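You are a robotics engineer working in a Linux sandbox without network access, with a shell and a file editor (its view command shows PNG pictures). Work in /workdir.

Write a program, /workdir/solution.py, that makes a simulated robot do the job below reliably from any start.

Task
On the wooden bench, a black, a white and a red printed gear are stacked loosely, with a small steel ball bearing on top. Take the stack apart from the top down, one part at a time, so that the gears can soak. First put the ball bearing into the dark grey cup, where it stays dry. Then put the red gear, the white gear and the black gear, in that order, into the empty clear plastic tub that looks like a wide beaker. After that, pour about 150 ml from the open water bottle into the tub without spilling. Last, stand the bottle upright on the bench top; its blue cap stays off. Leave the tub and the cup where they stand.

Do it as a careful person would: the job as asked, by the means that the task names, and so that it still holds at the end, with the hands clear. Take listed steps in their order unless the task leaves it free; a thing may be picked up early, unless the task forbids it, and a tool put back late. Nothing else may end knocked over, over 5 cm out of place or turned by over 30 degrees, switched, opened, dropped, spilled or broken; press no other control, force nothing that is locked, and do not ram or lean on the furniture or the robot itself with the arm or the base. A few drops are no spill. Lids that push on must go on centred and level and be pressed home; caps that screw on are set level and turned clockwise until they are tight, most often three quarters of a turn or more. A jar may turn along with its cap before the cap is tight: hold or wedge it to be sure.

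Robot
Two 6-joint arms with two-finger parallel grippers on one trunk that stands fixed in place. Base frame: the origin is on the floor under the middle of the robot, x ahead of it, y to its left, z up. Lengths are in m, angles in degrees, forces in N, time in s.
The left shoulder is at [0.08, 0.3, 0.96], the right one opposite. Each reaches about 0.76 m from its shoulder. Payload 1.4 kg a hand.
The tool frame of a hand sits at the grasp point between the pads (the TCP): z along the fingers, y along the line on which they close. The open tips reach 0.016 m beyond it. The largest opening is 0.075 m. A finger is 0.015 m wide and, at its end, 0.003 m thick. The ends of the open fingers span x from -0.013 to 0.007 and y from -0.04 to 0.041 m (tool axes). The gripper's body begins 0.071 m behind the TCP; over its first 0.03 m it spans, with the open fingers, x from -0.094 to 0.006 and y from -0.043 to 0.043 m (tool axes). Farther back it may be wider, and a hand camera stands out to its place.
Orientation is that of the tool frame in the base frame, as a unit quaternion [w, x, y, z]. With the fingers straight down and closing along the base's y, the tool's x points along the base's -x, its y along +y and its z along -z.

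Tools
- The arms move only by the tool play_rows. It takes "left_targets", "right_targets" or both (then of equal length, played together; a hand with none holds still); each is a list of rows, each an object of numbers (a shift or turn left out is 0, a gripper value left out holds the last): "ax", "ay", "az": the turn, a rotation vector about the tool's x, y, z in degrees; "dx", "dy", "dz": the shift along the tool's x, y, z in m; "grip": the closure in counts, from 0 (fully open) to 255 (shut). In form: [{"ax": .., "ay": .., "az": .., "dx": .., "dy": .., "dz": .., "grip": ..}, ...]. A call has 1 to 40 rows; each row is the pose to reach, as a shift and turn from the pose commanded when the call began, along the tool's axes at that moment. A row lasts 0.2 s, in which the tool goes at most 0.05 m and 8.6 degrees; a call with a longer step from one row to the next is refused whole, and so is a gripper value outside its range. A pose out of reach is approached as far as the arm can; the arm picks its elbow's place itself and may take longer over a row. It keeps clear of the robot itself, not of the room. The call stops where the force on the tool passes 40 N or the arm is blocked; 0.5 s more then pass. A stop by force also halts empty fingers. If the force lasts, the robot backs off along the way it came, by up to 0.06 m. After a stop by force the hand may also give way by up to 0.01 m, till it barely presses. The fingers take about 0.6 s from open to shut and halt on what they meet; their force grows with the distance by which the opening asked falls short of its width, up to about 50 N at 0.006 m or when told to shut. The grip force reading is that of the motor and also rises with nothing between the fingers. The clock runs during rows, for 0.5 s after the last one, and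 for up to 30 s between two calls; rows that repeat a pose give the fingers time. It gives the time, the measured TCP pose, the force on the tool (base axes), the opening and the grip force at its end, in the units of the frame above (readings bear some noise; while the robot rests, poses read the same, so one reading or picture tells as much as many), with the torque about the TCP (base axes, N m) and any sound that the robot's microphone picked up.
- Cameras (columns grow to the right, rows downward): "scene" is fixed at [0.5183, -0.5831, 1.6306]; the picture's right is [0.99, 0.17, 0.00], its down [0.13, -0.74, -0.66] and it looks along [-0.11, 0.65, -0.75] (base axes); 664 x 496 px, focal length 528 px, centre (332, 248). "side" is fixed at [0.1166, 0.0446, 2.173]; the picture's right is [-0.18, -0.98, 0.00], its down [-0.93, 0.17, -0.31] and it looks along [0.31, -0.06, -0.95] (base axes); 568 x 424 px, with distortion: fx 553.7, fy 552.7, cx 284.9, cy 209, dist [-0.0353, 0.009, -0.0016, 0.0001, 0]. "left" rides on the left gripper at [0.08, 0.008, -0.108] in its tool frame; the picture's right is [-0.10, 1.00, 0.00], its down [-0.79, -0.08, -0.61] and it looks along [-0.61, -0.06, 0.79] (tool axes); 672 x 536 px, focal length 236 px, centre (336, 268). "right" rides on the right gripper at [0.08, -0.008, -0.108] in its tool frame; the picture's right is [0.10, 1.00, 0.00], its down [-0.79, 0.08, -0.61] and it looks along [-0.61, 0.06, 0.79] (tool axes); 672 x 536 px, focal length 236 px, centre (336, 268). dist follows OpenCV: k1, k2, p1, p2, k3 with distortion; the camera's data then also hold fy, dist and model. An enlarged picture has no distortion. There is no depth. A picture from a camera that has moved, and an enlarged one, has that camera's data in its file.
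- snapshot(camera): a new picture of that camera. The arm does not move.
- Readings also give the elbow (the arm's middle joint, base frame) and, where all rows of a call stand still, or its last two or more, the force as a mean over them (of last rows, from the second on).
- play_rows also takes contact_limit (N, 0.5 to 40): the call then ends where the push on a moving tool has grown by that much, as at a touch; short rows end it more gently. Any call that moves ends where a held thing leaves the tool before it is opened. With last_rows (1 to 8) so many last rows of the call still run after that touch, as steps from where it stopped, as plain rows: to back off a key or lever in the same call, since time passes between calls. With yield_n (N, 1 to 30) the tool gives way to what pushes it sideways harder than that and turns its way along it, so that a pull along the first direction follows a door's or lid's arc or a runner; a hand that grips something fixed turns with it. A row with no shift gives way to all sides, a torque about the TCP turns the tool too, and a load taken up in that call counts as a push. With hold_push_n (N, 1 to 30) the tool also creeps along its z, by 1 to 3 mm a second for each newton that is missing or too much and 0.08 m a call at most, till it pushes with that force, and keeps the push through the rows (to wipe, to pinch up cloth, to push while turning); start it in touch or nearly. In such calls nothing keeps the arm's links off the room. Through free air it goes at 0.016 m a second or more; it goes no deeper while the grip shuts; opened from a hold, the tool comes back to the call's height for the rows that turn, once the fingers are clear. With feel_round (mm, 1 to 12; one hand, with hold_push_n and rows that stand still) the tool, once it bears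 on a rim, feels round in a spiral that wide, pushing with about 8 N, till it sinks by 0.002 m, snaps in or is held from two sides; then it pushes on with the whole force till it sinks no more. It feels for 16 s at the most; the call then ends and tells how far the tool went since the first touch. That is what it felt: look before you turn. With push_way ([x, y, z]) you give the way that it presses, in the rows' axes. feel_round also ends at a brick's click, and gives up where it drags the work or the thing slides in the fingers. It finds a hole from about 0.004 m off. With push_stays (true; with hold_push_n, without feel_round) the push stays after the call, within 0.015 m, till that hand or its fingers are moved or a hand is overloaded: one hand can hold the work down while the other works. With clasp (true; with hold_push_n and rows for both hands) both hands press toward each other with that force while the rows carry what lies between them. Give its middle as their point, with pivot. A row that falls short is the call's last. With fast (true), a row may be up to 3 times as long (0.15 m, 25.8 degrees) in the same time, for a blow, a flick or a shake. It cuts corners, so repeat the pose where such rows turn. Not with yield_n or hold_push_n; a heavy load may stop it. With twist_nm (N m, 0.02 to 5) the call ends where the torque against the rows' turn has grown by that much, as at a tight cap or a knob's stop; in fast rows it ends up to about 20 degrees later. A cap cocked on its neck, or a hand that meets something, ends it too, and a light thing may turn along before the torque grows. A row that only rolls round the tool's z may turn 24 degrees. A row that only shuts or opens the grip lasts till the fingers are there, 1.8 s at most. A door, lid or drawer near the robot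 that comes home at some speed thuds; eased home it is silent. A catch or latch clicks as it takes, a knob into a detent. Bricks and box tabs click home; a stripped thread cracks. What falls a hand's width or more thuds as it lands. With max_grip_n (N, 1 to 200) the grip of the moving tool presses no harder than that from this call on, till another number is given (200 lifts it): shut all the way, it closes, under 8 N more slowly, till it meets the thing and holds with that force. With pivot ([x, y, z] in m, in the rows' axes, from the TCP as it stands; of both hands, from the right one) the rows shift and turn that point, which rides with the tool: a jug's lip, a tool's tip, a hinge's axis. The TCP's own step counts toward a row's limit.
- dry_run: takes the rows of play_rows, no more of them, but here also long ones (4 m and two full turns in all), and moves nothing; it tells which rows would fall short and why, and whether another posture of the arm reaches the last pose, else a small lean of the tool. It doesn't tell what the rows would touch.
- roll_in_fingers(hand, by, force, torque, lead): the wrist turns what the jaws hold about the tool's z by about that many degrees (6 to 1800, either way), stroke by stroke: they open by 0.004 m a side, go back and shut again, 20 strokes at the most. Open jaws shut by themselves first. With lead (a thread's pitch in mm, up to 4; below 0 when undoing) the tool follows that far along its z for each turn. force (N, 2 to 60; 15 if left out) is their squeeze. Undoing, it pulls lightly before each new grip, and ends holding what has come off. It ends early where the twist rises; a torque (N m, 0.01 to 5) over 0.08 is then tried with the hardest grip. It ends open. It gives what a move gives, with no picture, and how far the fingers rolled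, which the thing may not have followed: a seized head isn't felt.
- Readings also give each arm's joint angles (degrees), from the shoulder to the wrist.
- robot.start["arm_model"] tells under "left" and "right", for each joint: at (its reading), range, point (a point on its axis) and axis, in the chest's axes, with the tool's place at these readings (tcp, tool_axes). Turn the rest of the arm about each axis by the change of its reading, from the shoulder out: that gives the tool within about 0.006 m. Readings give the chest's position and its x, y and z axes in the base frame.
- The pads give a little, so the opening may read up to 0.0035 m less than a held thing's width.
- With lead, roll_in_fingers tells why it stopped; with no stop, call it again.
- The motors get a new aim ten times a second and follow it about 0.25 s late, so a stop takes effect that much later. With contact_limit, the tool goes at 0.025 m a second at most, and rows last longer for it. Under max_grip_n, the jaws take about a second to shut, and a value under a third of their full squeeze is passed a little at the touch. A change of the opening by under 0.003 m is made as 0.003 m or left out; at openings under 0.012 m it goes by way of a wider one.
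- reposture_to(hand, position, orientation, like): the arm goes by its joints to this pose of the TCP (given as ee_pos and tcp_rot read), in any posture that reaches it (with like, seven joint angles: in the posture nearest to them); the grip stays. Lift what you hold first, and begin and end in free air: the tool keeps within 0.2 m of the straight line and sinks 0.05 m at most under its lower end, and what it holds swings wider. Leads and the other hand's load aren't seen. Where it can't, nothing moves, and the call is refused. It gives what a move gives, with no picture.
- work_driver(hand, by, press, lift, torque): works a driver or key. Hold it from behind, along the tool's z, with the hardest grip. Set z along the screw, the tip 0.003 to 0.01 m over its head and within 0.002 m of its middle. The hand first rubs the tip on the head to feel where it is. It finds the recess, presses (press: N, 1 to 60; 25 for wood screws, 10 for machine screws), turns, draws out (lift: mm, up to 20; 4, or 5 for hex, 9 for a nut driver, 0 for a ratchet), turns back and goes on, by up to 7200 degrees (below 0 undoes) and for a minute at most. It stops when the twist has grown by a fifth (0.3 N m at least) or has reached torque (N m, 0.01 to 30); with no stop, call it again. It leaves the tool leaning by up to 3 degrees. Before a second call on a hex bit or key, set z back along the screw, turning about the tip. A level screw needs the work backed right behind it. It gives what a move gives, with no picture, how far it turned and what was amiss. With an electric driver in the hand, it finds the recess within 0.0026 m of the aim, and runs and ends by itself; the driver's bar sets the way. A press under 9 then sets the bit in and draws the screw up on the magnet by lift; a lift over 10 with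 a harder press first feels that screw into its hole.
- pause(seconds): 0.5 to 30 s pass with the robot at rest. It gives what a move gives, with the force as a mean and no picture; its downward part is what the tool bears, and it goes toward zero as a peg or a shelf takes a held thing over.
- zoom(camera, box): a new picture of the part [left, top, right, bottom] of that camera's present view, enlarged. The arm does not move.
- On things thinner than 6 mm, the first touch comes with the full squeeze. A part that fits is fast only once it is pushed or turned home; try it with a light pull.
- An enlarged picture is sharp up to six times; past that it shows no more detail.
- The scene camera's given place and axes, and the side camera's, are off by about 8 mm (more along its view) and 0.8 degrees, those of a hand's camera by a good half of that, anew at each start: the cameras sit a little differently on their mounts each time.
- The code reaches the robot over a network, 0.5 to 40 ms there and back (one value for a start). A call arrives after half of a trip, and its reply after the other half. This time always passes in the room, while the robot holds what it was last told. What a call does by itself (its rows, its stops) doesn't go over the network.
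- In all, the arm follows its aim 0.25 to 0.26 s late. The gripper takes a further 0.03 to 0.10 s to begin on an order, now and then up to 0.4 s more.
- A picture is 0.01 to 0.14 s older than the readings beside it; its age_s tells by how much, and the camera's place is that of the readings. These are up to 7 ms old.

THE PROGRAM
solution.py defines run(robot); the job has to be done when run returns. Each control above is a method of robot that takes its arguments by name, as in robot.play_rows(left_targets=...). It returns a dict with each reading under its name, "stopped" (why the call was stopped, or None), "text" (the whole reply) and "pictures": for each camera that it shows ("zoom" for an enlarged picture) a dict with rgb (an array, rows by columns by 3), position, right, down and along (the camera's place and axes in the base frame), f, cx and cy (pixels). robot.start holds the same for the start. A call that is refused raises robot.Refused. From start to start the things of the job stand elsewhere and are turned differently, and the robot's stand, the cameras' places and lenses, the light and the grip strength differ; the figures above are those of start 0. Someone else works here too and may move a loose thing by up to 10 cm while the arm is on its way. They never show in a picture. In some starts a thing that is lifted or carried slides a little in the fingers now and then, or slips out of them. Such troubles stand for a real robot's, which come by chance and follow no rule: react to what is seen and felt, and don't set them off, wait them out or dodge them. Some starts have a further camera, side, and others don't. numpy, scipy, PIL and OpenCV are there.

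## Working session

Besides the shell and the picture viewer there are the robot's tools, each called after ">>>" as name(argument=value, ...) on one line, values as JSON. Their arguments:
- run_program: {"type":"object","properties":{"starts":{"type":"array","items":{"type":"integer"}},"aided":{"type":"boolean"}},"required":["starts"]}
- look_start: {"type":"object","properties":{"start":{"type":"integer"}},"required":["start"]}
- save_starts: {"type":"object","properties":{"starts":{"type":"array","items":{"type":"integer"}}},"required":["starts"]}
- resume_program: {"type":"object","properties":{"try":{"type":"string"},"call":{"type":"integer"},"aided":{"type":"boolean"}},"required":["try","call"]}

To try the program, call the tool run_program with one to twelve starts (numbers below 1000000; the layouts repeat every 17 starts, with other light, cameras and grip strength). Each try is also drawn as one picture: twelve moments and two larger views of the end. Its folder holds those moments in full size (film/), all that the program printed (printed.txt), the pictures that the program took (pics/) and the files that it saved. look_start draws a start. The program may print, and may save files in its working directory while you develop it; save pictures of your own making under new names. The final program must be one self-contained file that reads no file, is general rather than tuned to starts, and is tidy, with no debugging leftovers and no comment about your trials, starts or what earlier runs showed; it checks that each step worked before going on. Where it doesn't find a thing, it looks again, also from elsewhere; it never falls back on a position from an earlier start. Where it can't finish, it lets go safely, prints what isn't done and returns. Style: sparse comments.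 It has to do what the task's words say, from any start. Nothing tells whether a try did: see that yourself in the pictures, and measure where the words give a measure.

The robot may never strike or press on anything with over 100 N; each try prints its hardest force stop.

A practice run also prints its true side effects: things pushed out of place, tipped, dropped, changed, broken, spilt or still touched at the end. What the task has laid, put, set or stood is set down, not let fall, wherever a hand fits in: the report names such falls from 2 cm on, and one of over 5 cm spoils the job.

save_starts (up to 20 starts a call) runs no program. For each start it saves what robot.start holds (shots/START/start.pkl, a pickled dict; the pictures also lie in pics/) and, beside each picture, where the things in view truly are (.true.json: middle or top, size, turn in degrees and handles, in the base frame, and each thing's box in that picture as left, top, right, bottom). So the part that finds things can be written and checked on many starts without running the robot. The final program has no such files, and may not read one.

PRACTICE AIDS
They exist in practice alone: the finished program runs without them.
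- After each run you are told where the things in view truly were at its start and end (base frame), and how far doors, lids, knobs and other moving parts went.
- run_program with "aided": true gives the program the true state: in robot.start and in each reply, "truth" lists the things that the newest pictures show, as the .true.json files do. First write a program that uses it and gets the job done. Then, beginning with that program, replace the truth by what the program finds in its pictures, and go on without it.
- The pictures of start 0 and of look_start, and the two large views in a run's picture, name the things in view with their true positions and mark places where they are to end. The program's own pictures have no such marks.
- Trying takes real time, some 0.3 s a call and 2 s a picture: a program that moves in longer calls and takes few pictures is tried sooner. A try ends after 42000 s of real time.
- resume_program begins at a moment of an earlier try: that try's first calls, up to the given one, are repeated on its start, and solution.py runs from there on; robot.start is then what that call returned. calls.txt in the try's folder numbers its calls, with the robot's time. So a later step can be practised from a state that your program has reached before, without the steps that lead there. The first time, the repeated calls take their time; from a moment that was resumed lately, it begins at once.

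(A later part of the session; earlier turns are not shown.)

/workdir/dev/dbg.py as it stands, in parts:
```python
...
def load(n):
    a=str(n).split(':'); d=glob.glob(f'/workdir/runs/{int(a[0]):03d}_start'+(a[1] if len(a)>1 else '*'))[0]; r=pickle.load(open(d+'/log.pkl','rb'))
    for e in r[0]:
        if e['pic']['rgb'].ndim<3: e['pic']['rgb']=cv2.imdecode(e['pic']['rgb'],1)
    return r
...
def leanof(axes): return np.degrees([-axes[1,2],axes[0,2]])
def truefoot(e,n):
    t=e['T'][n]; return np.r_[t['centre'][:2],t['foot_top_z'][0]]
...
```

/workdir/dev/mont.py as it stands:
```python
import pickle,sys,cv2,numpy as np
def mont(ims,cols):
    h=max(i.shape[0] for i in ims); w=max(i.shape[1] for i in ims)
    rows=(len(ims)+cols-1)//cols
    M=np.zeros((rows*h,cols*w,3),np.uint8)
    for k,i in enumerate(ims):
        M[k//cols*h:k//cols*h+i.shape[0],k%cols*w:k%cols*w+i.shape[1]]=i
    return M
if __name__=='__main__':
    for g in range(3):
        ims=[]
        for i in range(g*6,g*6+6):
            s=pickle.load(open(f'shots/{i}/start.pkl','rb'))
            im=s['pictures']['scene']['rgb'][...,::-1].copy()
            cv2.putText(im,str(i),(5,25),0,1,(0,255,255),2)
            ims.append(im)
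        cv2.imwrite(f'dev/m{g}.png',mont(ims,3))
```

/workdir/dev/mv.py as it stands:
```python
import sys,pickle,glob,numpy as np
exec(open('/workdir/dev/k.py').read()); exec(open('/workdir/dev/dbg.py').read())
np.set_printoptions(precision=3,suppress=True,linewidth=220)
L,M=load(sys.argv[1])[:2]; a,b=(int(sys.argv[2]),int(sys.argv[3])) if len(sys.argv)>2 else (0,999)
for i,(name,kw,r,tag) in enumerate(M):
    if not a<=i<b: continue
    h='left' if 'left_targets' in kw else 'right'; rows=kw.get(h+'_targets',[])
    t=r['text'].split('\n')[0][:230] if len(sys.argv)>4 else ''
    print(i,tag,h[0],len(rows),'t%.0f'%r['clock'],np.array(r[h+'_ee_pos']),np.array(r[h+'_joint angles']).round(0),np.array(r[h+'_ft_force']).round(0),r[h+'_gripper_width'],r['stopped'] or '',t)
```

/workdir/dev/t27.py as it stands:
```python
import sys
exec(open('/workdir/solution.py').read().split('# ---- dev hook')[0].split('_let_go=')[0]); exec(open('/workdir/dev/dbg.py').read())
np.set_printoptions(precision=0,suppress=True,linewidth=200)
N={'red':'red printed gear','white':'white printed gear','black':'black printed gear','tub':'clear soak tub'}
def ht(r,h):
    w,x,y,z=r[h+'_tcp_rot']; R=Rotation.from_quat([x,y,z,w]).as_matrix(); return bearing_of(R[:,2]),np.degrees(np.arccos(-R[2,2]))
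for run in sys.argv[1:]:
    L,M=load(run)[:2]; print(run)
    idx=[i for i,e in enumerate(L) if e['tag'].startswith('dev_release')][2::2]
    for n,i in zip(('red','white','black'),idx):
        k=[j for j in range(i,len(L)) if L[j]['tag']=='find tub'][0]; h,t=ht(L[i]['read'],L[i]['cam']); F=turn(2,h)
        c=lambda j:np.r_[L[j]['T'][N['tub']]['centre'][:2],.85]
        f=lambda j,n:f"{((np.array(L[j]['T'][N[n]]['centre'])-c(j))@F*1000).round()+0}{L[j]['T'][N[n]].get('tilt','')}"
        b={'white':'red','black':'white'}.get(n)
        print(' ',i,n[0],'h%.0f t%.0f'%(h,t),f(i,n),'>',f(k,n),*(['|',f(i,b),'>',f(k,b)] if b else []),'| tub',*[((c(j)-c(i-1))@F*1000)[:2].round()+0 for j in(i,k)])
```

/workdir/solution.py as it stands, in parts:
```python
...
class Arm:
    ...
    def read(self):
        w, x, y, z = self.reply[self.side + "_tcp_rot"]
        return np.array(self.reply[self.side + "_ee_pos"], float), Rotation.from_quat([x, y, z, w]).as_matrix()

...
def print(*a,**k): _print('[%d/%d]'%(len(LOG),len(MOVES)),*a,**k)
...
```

>>> run_program(starts=[68,72,82,98,101,86], aided=true)

```text
start 68: the program ran to its end; ended at 339 s after 203 calls; force stops 0; side effects: none; picture: runs/025_start68/film.png
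truly, at the start (base frame, m): ball bearing middle [0.54, -0.03, 0.907], turned -90.0 degrees; grey bead cup middle [0.502, 0.136, 0.888], turned -101.0 degrees; red printed gear middle [0.54, -0.03, 0.894], turned -90.0 degrees; clear soak tub middle [0.488, -0.242, 0.888], turned 26.0 degrees; white printed gear middle [0.54, -0.03, 0.874], turned -90.0 degrees; black printed gear middle [0.54, -0.03, 0.857], turned -90.0 degrees; distilled water bottle middle [0.635, -0.195, 0.944], turned -22.0 degrees; finishing bench top top [0.68, 0.11, 0.85], turned -90.0 degrees; lid middle [0.6, -0.38, 0.858], turned -90.0 degrees; tools drawer middle [0.623, 0.36, 0.652], slid to 0.0 (shut 0.0, open 0.38); sponge middle [0.73, 0.24, 0.866]; support scrap middle [0.695, 0.123, 0.86], turned -97.0 degrees; kitchen scale tare button middle [0.714, 0.475, 0.869], slid to -0.0 (shut 0.0, open 0.002); yellow scrap tray middle [0.725, 0.115, 0.87], turned 0.0 degrees; support scrap middle [0.725, 0.115, 0.86], turned -88.0 degrees; support scrap middle [0.755, 0.107, 0.86], turned -79.0 degrees
truly, at the end (base frame, m): ball bearing middle [0.505, 0.14, 0.857], turned -100.0 degrees; grey bead cup middle [0.502, 0.138, 0.888], turned -101.0 degrees; red printed gear middle [0.505, -0.24, 0.864], turned -109.0 degrees; clear soak tub middle [0.496, -0.242, 0.888], turned 28.0 degrees; white printed gear middle [0.509, -0.243, 0.884], turned -110.0 degrees; black printed gear middle [0.507, -0.242, 0.901], turned -113.0 degrees; distilled water bottle middle [0.64, -0.193, 0.944], turned -22.0 degrees; finishing bench top top [0.68, 0.11, 0.85], turned -90.0 degrees; lid middle [0.6, -0.38, 0.858], turned -90.0 degrees; white filament offcut middle [0.685, -0.46, 0.851],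 turned -110.0 degrees
truly, parts that move: tools drawer slides from 0 (shut) to 380 (open) mm: 0 at the start, 0 to 0 on the way, 0 at the end; kitchen scale tare button slides from 0 (shut) to 2 (open) mm: -0 at the start, -0 to -0 on the way, -0 at the end; brass insert of the grey block slides from 0 (shut) to 6 (open) mm: 0 at the start, 0 to 0 on the way, 0 at the end; brass insert of the white block slides from 0 (shut) to 6 (open) mm: 0 at the start, 0 to 0 on the way, 0 at the end; brass insert of the green block slides from 0 (shut) to 6 (open) mm: 0 at the start, 0 to 0 on the way, 0 at the end
[32/49] red true [12.2  0.3 27. ] -believed [-1.4 -0.3  1.7] lag [0.5 0.7 1.3] lean [-0.4  1.  -0.4] gh 10.9
[46/70] white true [13.   0.5 40. ] -believed [-1.  -1.1  3.5] lag [-0.7  0.1  0.1] lean [-0.7  1.4 -0.3] gh 11.5
[60/95] black true [11.9 -1.6 51. ] -believed [-2.  -2.4  2.7] lag [0.8 0.7 3.7] lean [-0.8  0.8 -0. ] gh 3.7
[70/113] aim 45 neck 0.18 [-2.2  1.9  1.1] [ 0.5  0.3 -0.4] 41
[71/114] aim 54 neck 0.24 [-3.7 13.6  4.9] [-0.9  0.1  0. ] 52
[72/115] aim 70 neck 0.17 [-0.3  2.8  1.8] [ 1.3 -0.9  1.7] 67
[78/125] cpu 14 clock 338

start 72: the program ran to its end; ended at 351 s after 211 calls; force stops 0; side effects: none; picture: runs/025_start72/film.png
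truly, at the start (base frame, m): ball bearing middle [0.59, 0.02, 0.907], turned -90.0 degrees; grey bead cup middle [0.555, 0.173, 0.888], turned 23.0 degrees; red printed gear middle [0.59, 0.02, 0.894], turned -90.0 degrees; clear soak tub middle [0.566, -0.102, 0.888], turned -158.0 degrees; white printed gear middle [0.59, 0.02, 0.874], turned -90.0 degrees; black printed gear middle [0.59, 0.02, 0.857], turned -90.0 degrees; distilled water bottle middle [0.575, -0.241, 0.944], turned -128.0 degrees; finishing bench top top [0.73, 0.16, 0.85], turned -90.0 degrees; lid middle [0.65, -0.33, 0.858], turned -90.0 degrees; support scrap middle [0.745, 0.173, 0.86], turned -97.0 degrees; tools drawer middle [0.673, 0.41, 0.652], slid to 0.0 (shut 0.0, open 0.38); sponge middle [0.78, 0.29, 0.866]; grey printed cover plate middle [0.78, -0.345, 0.86], turned 0.0 degrees; sanding block middle [0.79, -0.24, 0.865], turned -5.0 degrees; yellow scrap tray middle [0.775, 0.165, 0.87], turned 0.0 degrees; support scrap middle [0.775, 0.165, 0.86], turned -88.0 degrees
truly, at the end (base frame, m): ball bearing middle [0.561, 0.172, 0.857], turned -75.0 degrees; grey bead cup middle [0.553, 0.175, 0.888], turned 23.0 degrees; red printed gear middle [0.578, -0.102, 0.864], turned -115.0 degrees; clear soak tub middle [0.566, -0.108, 0.888], turned -157.0 degrees; white printed gear middle [0.577, -0.102, 0.884], turned -66.0 degrees; black printed gear middle [0.574, -0.103, 0.901], turned -67.0 degrees; distilled water bottle middle [0.587, -0.238, 0.944], turned -128.0 degrees; finishing bench top top [0.73, 0.16, 0.85], turned -90.0 degrees; lid middle [0.65, -0.33, 0.858], turned -90.0 degrees
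truly, parts that move: tools drawer slides from 0 (shut) to 380 (open) mm: 0 at the start, 0 to 0 on the way, 0 at the end; brass insert of the white block slides from 0 (shut) to 6 (open) mm: 0 at the start, 0 to 0 on the way, 0 at the end; brass insert of the green block slides from 0 (shut) to 6 (open) mm: 0 at the start, 0 to 0 on the way, 0 at the end; brass insert of the grey block slides from 0 (shut) to 6 (open) mm: 0 at the start, 0 to 0 on the way, 0 at the end; insert press switch turns from -35 (shut) to 35 (open) degrees: -35 at the start, -35 to -35 on the way, -35 at the end
[33/56] red true [11.7  0.1 38. ] -believed [-1.1  0.   0.9] lag [-0.3  0.1  2. ] lean [-0.4  0.3 -0.4] gh 10.6
[47/81] white true [11.7  0.1 38. ] -believed [-2.6  0.   2.4] lag [-0.5  0.2  1.7] lean [-0.8  0.6 -0.2] gh 12.1
[61/103] black true [ 8.1 -1.4 51. ] -believed [-4.7 -1.1  2.5] lag [-0.1  0.8  0.9] lean [-0.5  0.8 -0.2] gh 6.1
[71/120] aim 45 neck 0.30 [-0.   1.6 -2.2] [-1.4 -2.2  2. ] 42
[72/121] aim 54 neck 0.25 [-0.3  0.   1.4] [ 0.6 -0.2  0.2] 51
[73/122] aim 70 neck 0.22 [-1.3  2.5  5.3] [ 0.8 -0.5  1.3] 67
[79/132] cpu 15 clock 351

start 82: the program ran to its end; ended at 405 s after 237 calls; force stops 0; side effects: none; picture: runs/025_start82/film.png
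truly, at the start (base frame, m): ball bearing middle [0.59, 0.02, 0.907], turned -90.0 degrees; grey bead cup middle [0.506, 0.149, 0.888], turned -52.0 degrees; red printed gear middle [0.59, 0.02, 0.894], turned -90.0 degrees; clear soak tub middle [0.629, -0.094, 0.888], turned -122.0 degrees; white printed gear middle [0.59, 0.02, 0.874], turned -90.0 degrees; black printed gear middle [0.59, 0.02, 0.857], turned -90.0 degrees; distilled water bottle middle [0.591, -0.259, 0.944], turned -107.0 degrees; finishing bench top top [0.73, 0.16, 0.85], turned -90.0 degrees; lid middle [0.65, -0.33, 0.858], turned -90.0 degrees; support scrap middle [0.745, 0.173, 0.86], turned -97.0 degrees; tools drawer middle [0.673, 0.41, 0.652], slid to 0.0 (shut 0.0, open 0.38); sponge middle [0.78, 0.29, 0.866]; grey printed cover plate middle [0.78, -0.345, 0.86], turned 0.0 degrees; sanding block middle [0.79, -0.24, 0.865], turned -5.0 degrees; yellow scrap tray middle [0.775, 0.165, 0.87], turned 0.0 degrees; support scrap middle [0.775, 0.165, 0.86], turned -88.0 degrees
truly, at the end (base frame, m): ball bearing middle [0.5, 0.149, 0.857], turned -85.0 degrees; grey bead cup middle [0.506, 0.149, 0.888], turned -52.0 degrees; red printed gear middle [0.638, -0.088, 0.864], turned -102.0 degrees; clear soak tub middle [0.628, -0.094, 0.888], turned -122.0 degrees; white printed gear middle [0.636, -0.089, 0.884], turned -92.0 degrees; black printed gear middle [0.637, -0.091, 0.901], turned -87.0 degrees; distilled water bottle middle [0.616, -0.257, 0.944], turned -102.0 degrees; finishing bench top top [0.73, 0.16, 0.85], turned -90.0 degrees; lid middle [0.65, -0.33, 0.858], turned -90.0 degrees
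truly, parts that move: tools drawer slides from 0 (shut) to 380 (open) mm: 0 at the start, 0 to 0 on the way, 0 at the end; brass insert of the white block slides from 0 (shut) to 6 (open) mm: 0 at the start, 0 to 0 on the way, 0 at the end; brass insert of the green block slides from 0 (shut) to 6 (open) mm: 0 at the start, 0 to 0 on the way, 0 at the end; brass insert of the grey block slides from 0 (shut) to 6 (open) mm: 0 at the start, 0 to 0 on the way, 0 at the end; insert press switch turns from -35 (shut) to 35 (open) degrees: -35 at the start, -35 to -35 on the way, -35 at the end; dryer dial turns from -35 (shut) to 35 (open) degrees: -35 at the start, -35 to -35 on the way, -35 at the end
[34/51] red true [12.  -1.8 36. ] -believed [-0.5 -0.2  1.7] lag [-0.4 -1.7  3.1] lean [-2.2  1.5 -0.2] gh 11.1
[48/78] white true [11.1  1.6 40. ] -believed [-3.   0.9  1.1] lag [-0.7  0.7  2.7] lean [-2.1  1.7 -0.1] gh 6.9
[57/94] the fingers don't hold the black
[70/120] black true [ 9.4 -0.9 52. ] -believed [-2.9  0.3  2.6] lag [-0.6  0.1 -0.1] lean [-1.8  2.   0. ] gh 1.2
[80/137] aim 45 neck 0.22 [-2.4 -3.2  1.5] [ 1.4 -2.5  2.3] 41
[81/138] aim 54 neck 0.13 [  2.2 -13.6   2.3] [ 4.5 -0.5  0.7] 50
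[82/139] aim 70 neck 0.10 [-2.  -3.3  7.9] [ 3.5 -0.2  0.6] 65
[88/149] cpu 17 clock 405

start 98: the program ran to its end; ended at 461 s after 276 calls; force stops 0; side effects: none; picture: runs/025_start98/film.png
truly, at the start (base frame, m): ball bearing middle [0.59, 0.02, 0.907], turned -90.0 degrees; grey bead cup middle [0.631, 0.141, 0.888], turned -103.0 degrees; red printed gear middle [0.59, 0.02, 0.894], turned -90.0 degrees; clear soak tub middle [0.499, -0.09, 0.888], turned 7.0 degrees; white printed gear middle [0.59, 0.02, 0.874], turned -90.0 degrees; black printed gear middle [0.59, 0.02, 0.857], turned -90.0 degrees; distilled water bottle middle [0.664, -0.187, 0.944], turned 133.0 degrees; finishing bench top top [0.73, 0.16, 0.85], turned -90.0 degrees; lid middle [0.65, -0.33, 0.858], turned -90.0 degrees; support scrap middle [0.745, 0.173, 0.86], turned -97.0 degrees; tools drawer middle [0.673, 0.41, 0.652], slid to 0.0 (shut 0.0, open 0.38); sponge middle [0.78, 0.29, 0.866]; grey printed cover plate middle [0.78, -0.345, 0.86], turned 0.0 degrees; sanding block middle [0.79, -0.24, 0.865], turned -5.0 degrees; yellow scrap tray middle [0.775, 0.165, 0.87], turned 0.0 degrees; support scrap middle [0.775, 0.165, 0.86], turned -88.0 degrees
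truly, at the end (base frame, m): ball bearing middle [0.633, 0.141, 0.857], turned -87.0 degrees; grey bead cup middle [0.629, 0.145, 0.888], turned -104.0 degrees; red printed gear middle [0.503, -0.104, 0.864], turned -104.0 degrees; clear soak tub middle [0.499, -0.087, 0.888], turned 4.0 degrees; white printed gear middle [0.501, -0.072, 0.875], turned -133.0 degrees; black printed gear middle [0.494, -0.074, 0.896], turned -4.0 degrees; distilled water bottle middle [0.672, -0.188, 0.944], turned 133.0 degrees; finishing bench top top [0.73, 0.16, 0.85], turned -90.0 degrees; lid middle [0.65, -0.33, 0.858], turned -90.0 degrees
truly, parts that move: tools drawer slides from 0 (shut) to 380 (open) mm: 0 at the start, 0 to 0 on the way, 0 at the end; brass insert of the white block slides from 0 (shut) to 6 (open) mm: 0 at the start, 0 to 0 on the way, 0 at the end; brass insert of the green block slides from 0 (shut) to 6 (open) mm: 0 at the start, 0 to 0 on the way, 0 at the end; brass insert of the grey block slides from 0 (shut) to 6 (open) mm: 0 at the start, 0 to 0 on the way, 0 at the end; insert press switch turns from -35 (shut) to 35 (open) degrees: -35 at the start, -35 to -35 on the way, -35 at the end
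[17/15] no way for the left arm
[45/68] red true [11.4 -0.1 32. ] -believed [-2.1 -0.3  3.2] lag [0.4 0.2 3.5] lean [3.3 2.5 0.2] gh 11.5
[59/91] white true [15. -0. 40.] -believed [-3.   0.3  1.4] lag [ 3.  -0.3  6.3] lean [ 3.6  2.9 -0. ] gh 9.2
[71/112] no way for the left arm
[86/143] black true [ 5.   0.9 54. ] -believed [-8.2 -0.8  3.5] lag [ 0.3 -0.2  1.8] lean [-0.1 -1.5 -0.1] gh 6.7
[96/160] aim 45 neck 0.30 [5.5 3.6 3.3] [ 1.  -2.6  2.4] 40
[97/161] aim 54 neck 0.27 [-0.4  5.8  2.1] [ 0.3 -0.1  0.2] 51
[98/162] aim 70 neck 0.11 [-0.4  4.1  0.1] [ 1.4 -0.6  1.6] 66
[104/172] cpu 19 clock 460

start 101: the program ran to its end; ended at 179 s after 114 calls; force stops 0; side effects: none; picture: runs/025_start101/film.png
truly, at the start (base frame, m): ball bearing middle [0.59, 0.02, 0.907], turned -90.0 degrees; grey bead cup middle [0.572, 0.107, 0.888], turned -173.0 degrees; red printed gear middle [0.59, 0.02, 0.894], turned -90.0 degrees; clear soak tub middle [0.518, -0.144, 0.888], turned 104.0 degrees; white printed gear middle [0.59, 0.02, 0.874], turned -90.0 degrees; black printed gear middle [0.59, 0.02, 0.857], turned -90.0 degrees; distilled water bottle middle [0.66, -0.24, 0.944], turned 102.0 degrees; finishing bench top top [0.73, 0.16, 0.85], turned -90.0 degrees; lid middle [0.65, -0.33, 0.858], turned -90.0 degrees; support scrap middle [0.745, 0.173, 0.86], turned -97.0 degrees; tools drawer middle [0.673, 0.41, 0.652], slid to 0.0 (shut 0.0, open 0.38); sponge middle [0.78, 0.29, 0.866]; grey printed cover plate middle [0.78, -0.345, 0.86], turned 0.0 degrees; sanding block middle [0.79, -0.24, 0.865], turned -5.0 degrees; yellow scrap tray middle [0.775, 0.165, 0.87], turned 0.0 degrees; support scrap middle [0.775, 0.165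, 0.86], turned -88.0 degrees
truly, at the end (base frame, m): ball bearing middle [0.591, 0.022, 0.907], turned -91.0 degrees; grey bead cup middle [0.572, 0.107, 0.888], turned -173.0 degrees; red printed gear middle [0.591, 0.022, 0.894], turned -92.0 degrees; clear soak tub middle [0.518, -0.144, 0.888], turned 104.0 degrees; white printed gear middle [0.59, 0.02, 0.874], turned -90.0 degrees; black printed gear middle [0.59, 0.02, 0.857], turned -90.0 degrees; distilled water bottle middle [0.66, -0.24, 0.944], turned 102.0 degrees; finishing bench top top [0.73, 0.16, 0.85], turned -90.0 degrees; lid middle [0.65, -0.33, 0.858], turned -90.0 degrees
truly, parts that move: tools drawer slides from 0 (shut) to 380 (open) mm: 0 at the start, 0 to 0 on the way, 0 at the end; brass insert of the grey block slides from 0 (shut) to 6 (open) mm: 0 at the start, 0 to 0 on the way, 0 at the end; brass insert of the green block slides from 0 (shut) to 6 (open) mm: 0 at the start, 0 to 0 on the way, 0 at the end; brass insert of the white block slides from 0 (shut) to 6 (open) mm: 0 at the start, 0 to 0 on the way, 0 at the end
[14/12] the left camera doesn't see the bearing
[23/21] the left camera doesn't see the bearing
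[31/30] the left camera doesn't see the bearing
[39/38] the left camera doesn't see the bearing
[47/44] the left camera doesn't see the bearing
[56/56] the left camera doesn't see the bearing
[56/58] cpu 15 clock 179

start 86: the program ran to its end; ended at 383 s after 232 calls; force stops 0; side effects: none; picture: runs/025_start86/film.png
truly, at the start (base frame, m): ball bearing middle [0.54, 0.07, 0.907], turned -90.0 degrees; grey bead cup middle [0.506, 0.191, 0.888], turned 105.0 degrees; red printed gear middle [0.54, 0.07, 0.894], turned -90.0 degrees; clear soak tub middle [0.442, -0.042, 0.888], turned -91.0 degrees; white printed gear middle [0.54, 0.07, 0.874], turned -90.0 degrees; black printed gear middle [0.54, 0.07, 0.857], turned -90.0 degrees; distilled water bottle middle [0.504, -0.189, 0.944], turned 80.0 degrees; finishing bench top top [0.68, 0.21, 0.85], turned -90.0 degrees; lid middle [0.6, -0.28, 0.858], turned -90.0 degrees; support scrap middle [0.695, 0.223, 0.86], turned -97.0 degrees; sponge middle [0.73, 0.34, 0.866]; grey printed cover plate middle [0.73, -0.295, 0.86], turned 0.0 degrees; yellow scrap tray middle [0.725, 0.215, 0.87], turned 0.0 degrees; support scrap middle [0.725, 0.215, 0.86], turned -88.0 degrees; pliers middle [0.718, -0.452, 0.858], turned -82.0 degrees; tools drawer middle [0.623, 0.46, 0.652], slid to 0.0 (shut 0.0, open 0.38)
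truly, at the end (base frame, m): ball bearing middle [0.508, 0.191, 0.857], turned -88.0 degrees; grey bead cup middle [0.506, 0.194, 0.888], turned 104.0 degrees; red printed gear middle [0.45, -0.057, 0.864], turned -111.0 degrees; clear soak tub middle [0.444, -0.049, 0.888], turned -93.0 degrees; white printed gear middle [0.459, -0.045, 0.883], turned -107.0 degrees; black printed gear middle [0.452, -0.053, 0.901], turned -89.0 degrees; distilled water bottle middle [0.508, -0.186, 0.944], turned 81.0 degrees; finishing bench top top [0.68, 0.21, 0.85], turned -90.0 degrees; lid middle [0.6, -0.28, 0.858], turned -90.0 degrees; pliers middle [0.718, -0.452, 0.858], turned -82.0 degrees
truly, parts that move: tools drawer slides from 0 (shut) to 380 (open) mm: 0 at the start, 0 to 0 on the way, 0 at the end; brass insert of the grey block slides from 0 (shut) to 6 (open) mm: 0 at the start, 0 to 0 on the way, 0 at the end; dryer dial turns from -35 (shut) to 35 (open) degrees: -35 at the start, -35 to -35 on the way, -35 at the end; brass insert of the green block slides from 0 (shut) to 6 (open) mm: 0 at the start, 0 to 0 on the way, 0 at the end; brass insert of the white block slides from 0 (shut) to 6 (open) mm: 0 at the start, 0 to 0 on the way, 0 at the end
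[34/53] red true [11.4 -0.7 33. ] -believed [-0.2 -0.3  2.6] lag [-1.3 -0.4  0.1] lean [ 3.8  4.2 -0.1] gh 10.8
[48/79] white true [14.  -2.6 47. ] -believed [-0.9 -0.5  5.9] lag [ 0.2 -0.6 -0.5] lean [ 4.7  3.7 -0.1] gh 10.6
[62/106] black true [ 8.8  1.4 57. ] -believed [-2.5  0.6  4.7] lag [-1.6  0.6  0.5] lean [ 4.4  4.4 -0.6] gh 2.8
[67/112] the bottle isn't where it was expected
[71/115] the bottle isn't where it was expected
[80/132] aim 45 neck 0.31 [ 18.5 -15.   20.3] [-1.4 -0.9  0.5] 43
[81/133] aim 54 neck 0.21 [ 2.7 -2.4 -0.9] [ 0.9 -0.1  0.3] 52
[82/134] aim 70 neck 0.06 [ 2.4 -1.7 -3.8] [ 1.2  0.5 -0.7] 68
[88/144] cpu 17 clock 383
```

```bash
cd /workdir/dev; python3 t27.py 25:98 25:86; python3 lm.py 25:101 4 26;  python3 lm.py 25:101 4 0.6 8+ 9+ 10+ 11+ 12+ 13+ 21+ 22+
```

```text
25:98
  44 r h-41 t41 [11.  1. 32.]0 > [13. -4. 14.]0 | tub [-1.  1.] [-3.  0.]
  58 w h-42 t38 [15.  1. 40.]2 > [-6. 13. 26.]31 | [13. -4. 14.]0 > [ 14. -10.  14.]0 | tub [1. 1.] [2. 3.]
  85 b h92 t43 [ 5.  1. 54.]3 > [13.  5. 46.]27 | [14. -4. 26.]31 > [15. -2. 25.]30 | tub [0. 0.] [0. 1.]
25:86
  33 r h-41 t30 [11.  1. 33.]1 > [12. -1. 14.]0 | tub [ 1. -1.] [ 3. -2.]
  47 w h-37 t32 [14. -1. 47.]2 > [10. 11. 32.]17 | [12. -2. 14.]0 > [10. -3. 14.]0 | tub [0. 0.] [ 3. -2.]
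  61 b h-42 t35 [ 9.  2. 57.]2 > [ 9.  2. 51.]2 | [ 9. 12. 32.]17 > [ 9. 13. 33.]12 | tub [0. 0.] [0. 0.]
| 4 s:hunt tub - | 5 s:find tub 36(15) | 6 s:hunt bottle - | 7 s:find bottle 31(14) | 8 s:hunt red - | 9 s:find red 35(15) | 10 s:find bearing 50 | 11 l:take bearing 49(20) 35 16(24) | 14 s:find cup 40(8) | 15 s:find tub 33(13) | 16 s:find bottle 30(13) | 17 s:find red 35 | 18 s:find bearing 50 | 19 l:take bearing 50(7) 42 34 15(38) | 23 s:find cup 40(10) | 24 s:find tub 34(11) | 25 s:find bottle 30(14) 
```

View /workdir/dev/a.png

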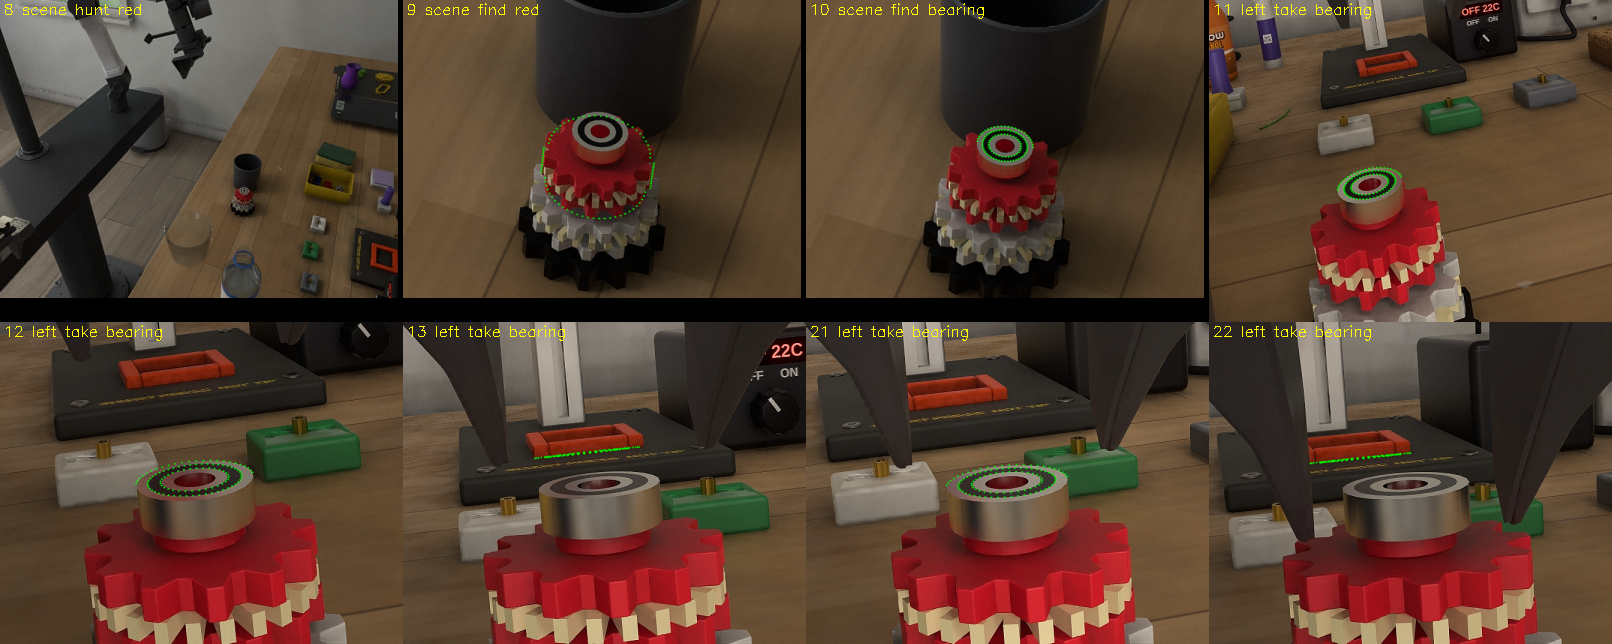

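```bash
cd /workdir/dev; python3 lm.py 25:98 10 32; python3 mv.py 25:98 12 20;  python3 lm.py 25:98 64 87; python3 mv.py 25:98 108 116; python3 lm.py 25:86 62 82; python3 lm.py 25:82 50 60; python3 lm.py 25:82 4 0.6 53+ 54+ 55+ 56+ 63+ 64+ 65+ 68+
```

```text
| 10 s:hunt red - | 11 s:find red 31(15) | 12 s:find bearing 54(8) | 13 l:take bearing 46(20) 47 44 30 | 17 l:set_down bearing - - | 19 s:find cup 40(9) | 20 s:find tub 28(11) | 21 s:find bottle 38(10) | 22 s:find red 33 | 23 s:find bearing 55(8) | 24 l:take bearing 48(6) 46 37 29 | 28 l:come_over cup 42(9) 40 | 30 l:see_held bearing 7 | 31 l:dev_release bearing - 12 take bearing l 1 t35 [0.585 0.017 0.928] [28. 47.  0. 58. 32. 88.  2.] [ 2. -2.  1.] 0.0208  
13 take bearing l 3 t36 [0.586 0.016 0.956] [28. 47.  0. 52. 38. 88.  2.] [ 2. -1.  1.] 0.0208  
14 take bearing l 4 t37 [0.573 0.024 0.988] [28. 45.  0. 48. 45. 88.  2.] [ 0. -1. -2.] 0.0208  
15 set_down bearing l 14 t41 [0.585 0.017 0.944] [28. 48.  0. 54. 36. 88.  2.] [ 0. -0.  0.] 0.0208  
16 set_down bearing l 11 t43 [0.586 0.016 0.933] [28. 47.  0. 57. 33. 88.  2.] [0. 1. 0.] 0.0208  
17 set_down bearing l 10 t46 [0.584 0.017 0.929] [28. 47.  0. 58. 33. 88.  2.] [-4.  3. -1.] 0.0208  
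18 park  l 1 t47 [0.585 0.016 0.929] [28. 47.  0. 58. 32. 88.  2.] [0. 0. 0.] 0.0338  
19 park  l 6 t48 [0.586 0.017 0.993] [28. 50.  0. 38. 49. 88.  2.] [-0. -1.  0.] 0.0338  
| 64 l:take black 51(8) 53 53 52 | 68 l:come_over tub 35(7) 28 | 70 l:see_pile black 30(15) | 71 l:set_down black - - | 73 s:find cup 37(9) | 74 s:find tub 24(12) | 75 s:find bottle 38(10) | 76 s:find black 47 | 77 r:take black 50(15) 48 48 46 | 81 r:come_over tub 28(10) 24 | 83 r:see_pile black 14(17) | 84 r:see_held black 49 | 85 r:dev_release black - - 108 come_over black l 21 t282 [ 0.501 -0.092  0.999] [42. 47.  0. 42. 48. 91.  5.] [-6.  5. -2.] 0.059  
109 come_over black l 11 t284 [ 0.502 -0.092  0.983] [41. 51.  0. 38. 51. 91.  5.] [-11.  10.  -5.] 0.059  
110 come_over black l 10 t287 [ 0.502 -0.094  0.98 ] [42. 51.  0. 38. 50. 91.  5.] [ 4. -4.  3.] 0.059  
111 come_over black l 10 t290 [ 0.502 -0.093  0.978] [42. 51.  0. 39. 50. 91.  5.] [ 5. -4.  2.] 0.059  
112 set_down black l 2 t291 [ 0.497 -0.089  0.989] [42. 49.  0. 40. 51. 91.  5.] [11. -9.  5.] 0.059  
113 set_down black l 12 t294 [0.577 0.019 0.989] [27. 52.  0. 35. 53. 86.  1.] [-5.  2. -1.] 0.059  
114 set_down black l 18 t298 [0.588 0.018 0.896] [27. 51.  0. 58. 31. 86.  1.] [ 0. -1. -0.] 0.059  
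115 set_down black l 11 t300 [0.589 0.017 0.882] [27. 52.  0. 59. 29. 86.  2.] [-2.  1. -0.] 0.059  
| 62 l:dev_release black - | 63 s:find cup 40 | 64 s:find tub 17 | 65 s:find bottle 35 | 66 r:take_bottle bottle 33(31) | 67 s:find cup 40 | 68 s:find tub 17 | 69 s:find bottle 34(34) | 70 r:take_bottle bottle 29(23) | 71 s:find cup 39 | 72 s:find tub 16 | 73 s:find bottle 35(34) | 74 r:take_bottle bottle 29(22) 31 30 26 | 78 l:line_up  33(30) | 79 l:aim  31(31) 21 6 | 50 s:find tub 36(36) | 51 s:find bottle 39(42) | 52 s:find black 50(21) | 53 r:take black 49(9) 48 47 47 | 57 s:find cup 37(36) | 58 s:find tub 37(37) | 59 s:find bottle 39(42) 
```

View /workdir/dev/a.png

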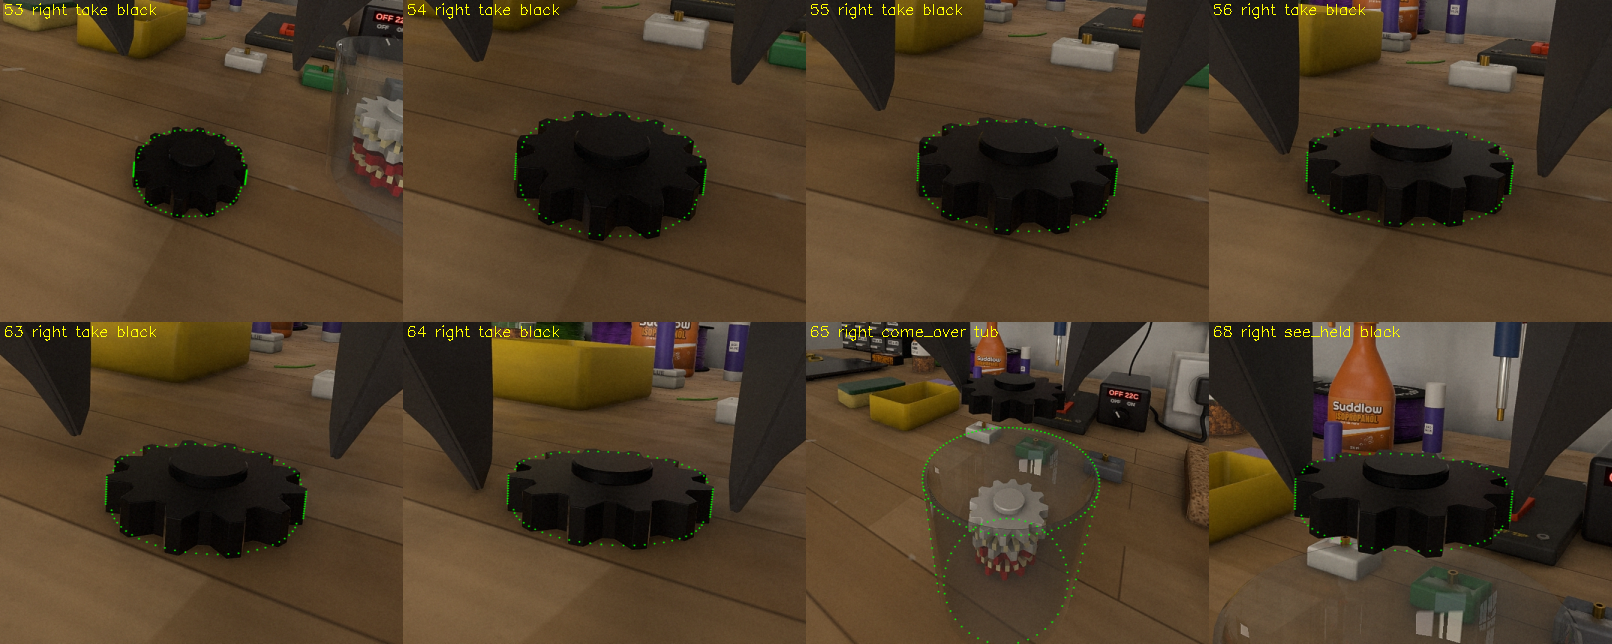

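```bash
cd /workdir/dev; cat mv.py; python3 mv.py 25:82 85 96; python3 mv.py 25:82 100 108;  python3 - <<'EOF'
exec(open('/workdir/solution.py').read().split('# ---- dev hook')[0].split('_let_go=')[0]); exec(open('/workdir/dev/dbg.py').read())
np.set_printoptions(precision=1,suppress=True,linewidth=200)
L,M=load('25:82')[:2]
for i in (53,54,55,56,60,61,62,63,64):
    e=L[i]; f=e['fits'][-1]; print(i,e['tag'],np.array(e['T']['black printed gear']['centre'])*1000,(f[2]+.0055*f[3][:,2])*1000,np.array(e['read']['right_ee_pos'])*1000)
L,M=load('25:86')[:2]
for i in (44,45,58,59,64,65,66,69,70,73,74,75,76,77,78):
    e=L[i]; f=e.get('fits',[None])[-1]
    if f: n={'bottle':'distilled water bottle','tub':'clear soak tub','white':'white printed gear','red':'red printed gear'}[f[0]]; print(i,e['cam'],e['tag'],'err',(f[2]-truefoot(e,n))*1000,'guess',(f[1]-truefoot(e,n))*1000,leanof(f[3]))
EOF
```

```text
import sys,pickle,glob,numpy as np
exec(open('/workdir/dev/k.py').read()); exec(open('/workdir/dev/dbg.py').read())
np.set_printoptions(precision=3,suppress=True,linewidth=220)
L,M=load(sys.argv[1])[:2]; a,b=(int(sys.argv[2]),int(sys.argv[3])) if len(sys.argv)>2 else (0,999)
for i,(name,kw,r,tag) in enumerate(M):
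    if not a<=i<b: continue
    h='left' if 'left_targets' in kw else 'right'; rows=kw.get(h+'_targets',[])
    t=r['text'].split('\n')[0][:230] if len(sys.argv)>4 else ''
    print(i,tag,h[0],len(rows),'t%.0f'%r['clock'],np.array(r[h+'_ee_pos']),np.array(r[h+'_joint angles']).round(0),np.array(r[h+'_ft_force']).round(0),r[h+'_gripper_width'],r['stopped'] or '',t)
85 take black r 11 t229 [0.581 0.028 0.89 ] [ 35.  57.   0.  48.  35. 104.  19.] [ 1.  2. -0.] 0.0749  
86 take black r 10 t232 [0.581 0.026 0.89 ] [ 35.  56.   0.  49.  34. 104.  18.] [-2. -2. -1.] 0.0749  
87 take black r 10 t234 [0.582 0.028 0.893] [ 35.  56.   0.  48.  35. 104.  18.] [3. 2. 2.] 0.0749  
88 take black r 11 t237 [0.585 0.025 0.879] [ 34.  57.   0.  51.  32. 104.  18.] [ 3.  2. -0.] 0.0749  
89 take black r 10 t239 [0.585 0.025 0.878] [ 34.  57.   0.  50.  32. 104.  18.] [4. 3. 1.] 0.0749  
90 take black r 10 t242 [0.584 0.024 0.876] [ 34.  57.   0.  51.  31. 103.  18.] [4. 3. 1.] 0.0749  
91 take black r 10 t245 [0.585 0.025 0.875] [ 34.  57.   0.  51.  31. 104.  19.] [ 0.  0. -1.] 0.0749  
92 take black r 10 t247 [0.584 0.026 0.879] [ 34.  57.   0.  51.  32. 103.  18.] [2. 1. 0.] 0.0749  
93 take black r 1 t252 [0.587 0.026 0.884] [ 34.  57.   0.  50.  32. 103.  18.] [-7. -5. -0.] 0.0228  
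94 park  r 1 t253 [0.587 0.026 0.885] [ 34.  57.   0.  50.  32. 103.  18.] [0. 1. 0.] 0.0749  
95 park  r 6 t254 [0.569 0.022 0.935] [ 35.  53.   0.  45.  43. 104.  19.] [ 3.  1. -2.] 0.0749  
100 take black r 10 t275 [0.579 0.04  0.907] [34. 57.  0. 44. 37. 97. 10.] [ 2. -0. -1.] 0.0749  
101 take black r 10 t278 [0.578 0.038 0.913] [34. 56.  0. 44. 38. 97. 10.] [ 0.  0. -0.] 0.0749  
102 take black r 11 t280 [0.583 0.036 0.893] [34. 57.  0. 47. 34. 97. 10.] [-9. -5. -2.] 0.0749  
103 take black r 10 t283 [0.583 0.038 0.893] [34. 57.  0. 47. 33. 96. 10.] [5. 2. 0.] 0.0749  
104 take black r 11 t286 [0.585 0.04  0.881] [34. 58.  0. 49. 31. 96. 10.] [1. 1. 1.] 0.0749  
105 take black r 10 t288 [0.586 0.039 0.881] [34. 58.  0. 48. 31. 96. 10.] [4. 3. 2.] 0.0749  
106 take black r 10 t291 [0.585 0.038 0.875] [34. 58.  0. 50. 30. 96. 10.] [-1. -2. -0.] 0.0749  
107 take black r 10 t294 [0.583 0.035 0.877] [34. 58.  0. 50. 31. 96. 10.] [-3. -3. -1.] 0.0749  
53 take black [590.  20. 857.] [590.9  32.5 862.1] [570.4  19.4 941. ]
54 take black [590.  20. 857.] [590.5  29.6 863.1] [579.3  29.4 909.6]
55 take black [590.  20. 857.] [591.2  26.7 863.1] [582.   27.5 892.7]
56 take black [590.  20. 857.] [590.4  26.6 863.3] [585.4  24.9 877.9]
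60 find black [591.  33. 857.] [573.   47.1 869.4] [ 280.1 -399.8 1004.3]
61 take black [591.  33. 857.] [591.5  45.2 864.1] [574.1  34.1 938.8]
62 take black [591.  33. 857.] [590.8  42.  864.3] [578.3  38.3 912.6]
63 take black [591.  33. 857.] [590.5  40.7 864.4] [583.1  38.1 892.8]
64 take black [591.  33. 857.] [590.5  39.2 864.2] [584.8  37.8 875.5]
44 left come_over tub err [ -4.8 -16.1  15.2] guess [ -6.  -14.7  15.9] [-2.2 -1.1]
45 left see_pile white err [ -2.3 -15.1  12.7] guess [-14.5  -3.6  15.3] [ 8.8 10. ]
58 left come_over tub err [ -5.3 -12.9  16.5] guess [ -4.  -10.8  15.4] [-1.8 -0.8]
59 left see_pile black err [ -6.9 -12.8  24.8] guess [-21.5 -13.1  27.6] [-6.   3.2]
64 scene find tub err [-2.   7.3 -0.2] guess [-1.   7.9  0. ] [-0.9  0.6]
65 scene find bottle err [-1.9  6.8  4.6] guess [-2.1  8.2  0. ] [0.9 1.3]
66 right take_bottle bottle err [  3.   -5.6 -20.1] guess [ 3.1 -8.3 11. ] [-0.9  2.6]
69 scene find bottle err [-2.3  7.2  5.2] guess [  4.2  13.  -28.2] [1.2 1.5]
70 right take_bottle bottle err [  2.9  -5.7 -20.8] guess [-12.2  10.7 -17.2] [-0.9  2.5]
73 scene find bottle err [-2.2  7.1  4.1] guess [  3.1  12.6 -28.6] [0.9 1.3]
74 right take_bottle bottle err [  2.6  -5.5 -20.7] guess [-12.2  10.7 -17.6] [-0.9  2.6]
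75 right take_bottle bottle err [  8.   -2.2 -16.4] guess [  8.1  -3.6 -17.6] [-0.1  0.3]
76 right take_bottle bottle err [  8.1  -1.  -15.9] guess [  8.5  -2.  -16.2] [-0.   0.2]
77 right take_bottle bottle err [  7.7  -1.8 -15.6] guess [  8.4  -1.  -15.9] [-0.5  1. ]
78 left line_up  err [  0.7 -33.9  33.1] guess [-6.6 -9.9 16.6] [-7.  -1.7]
```

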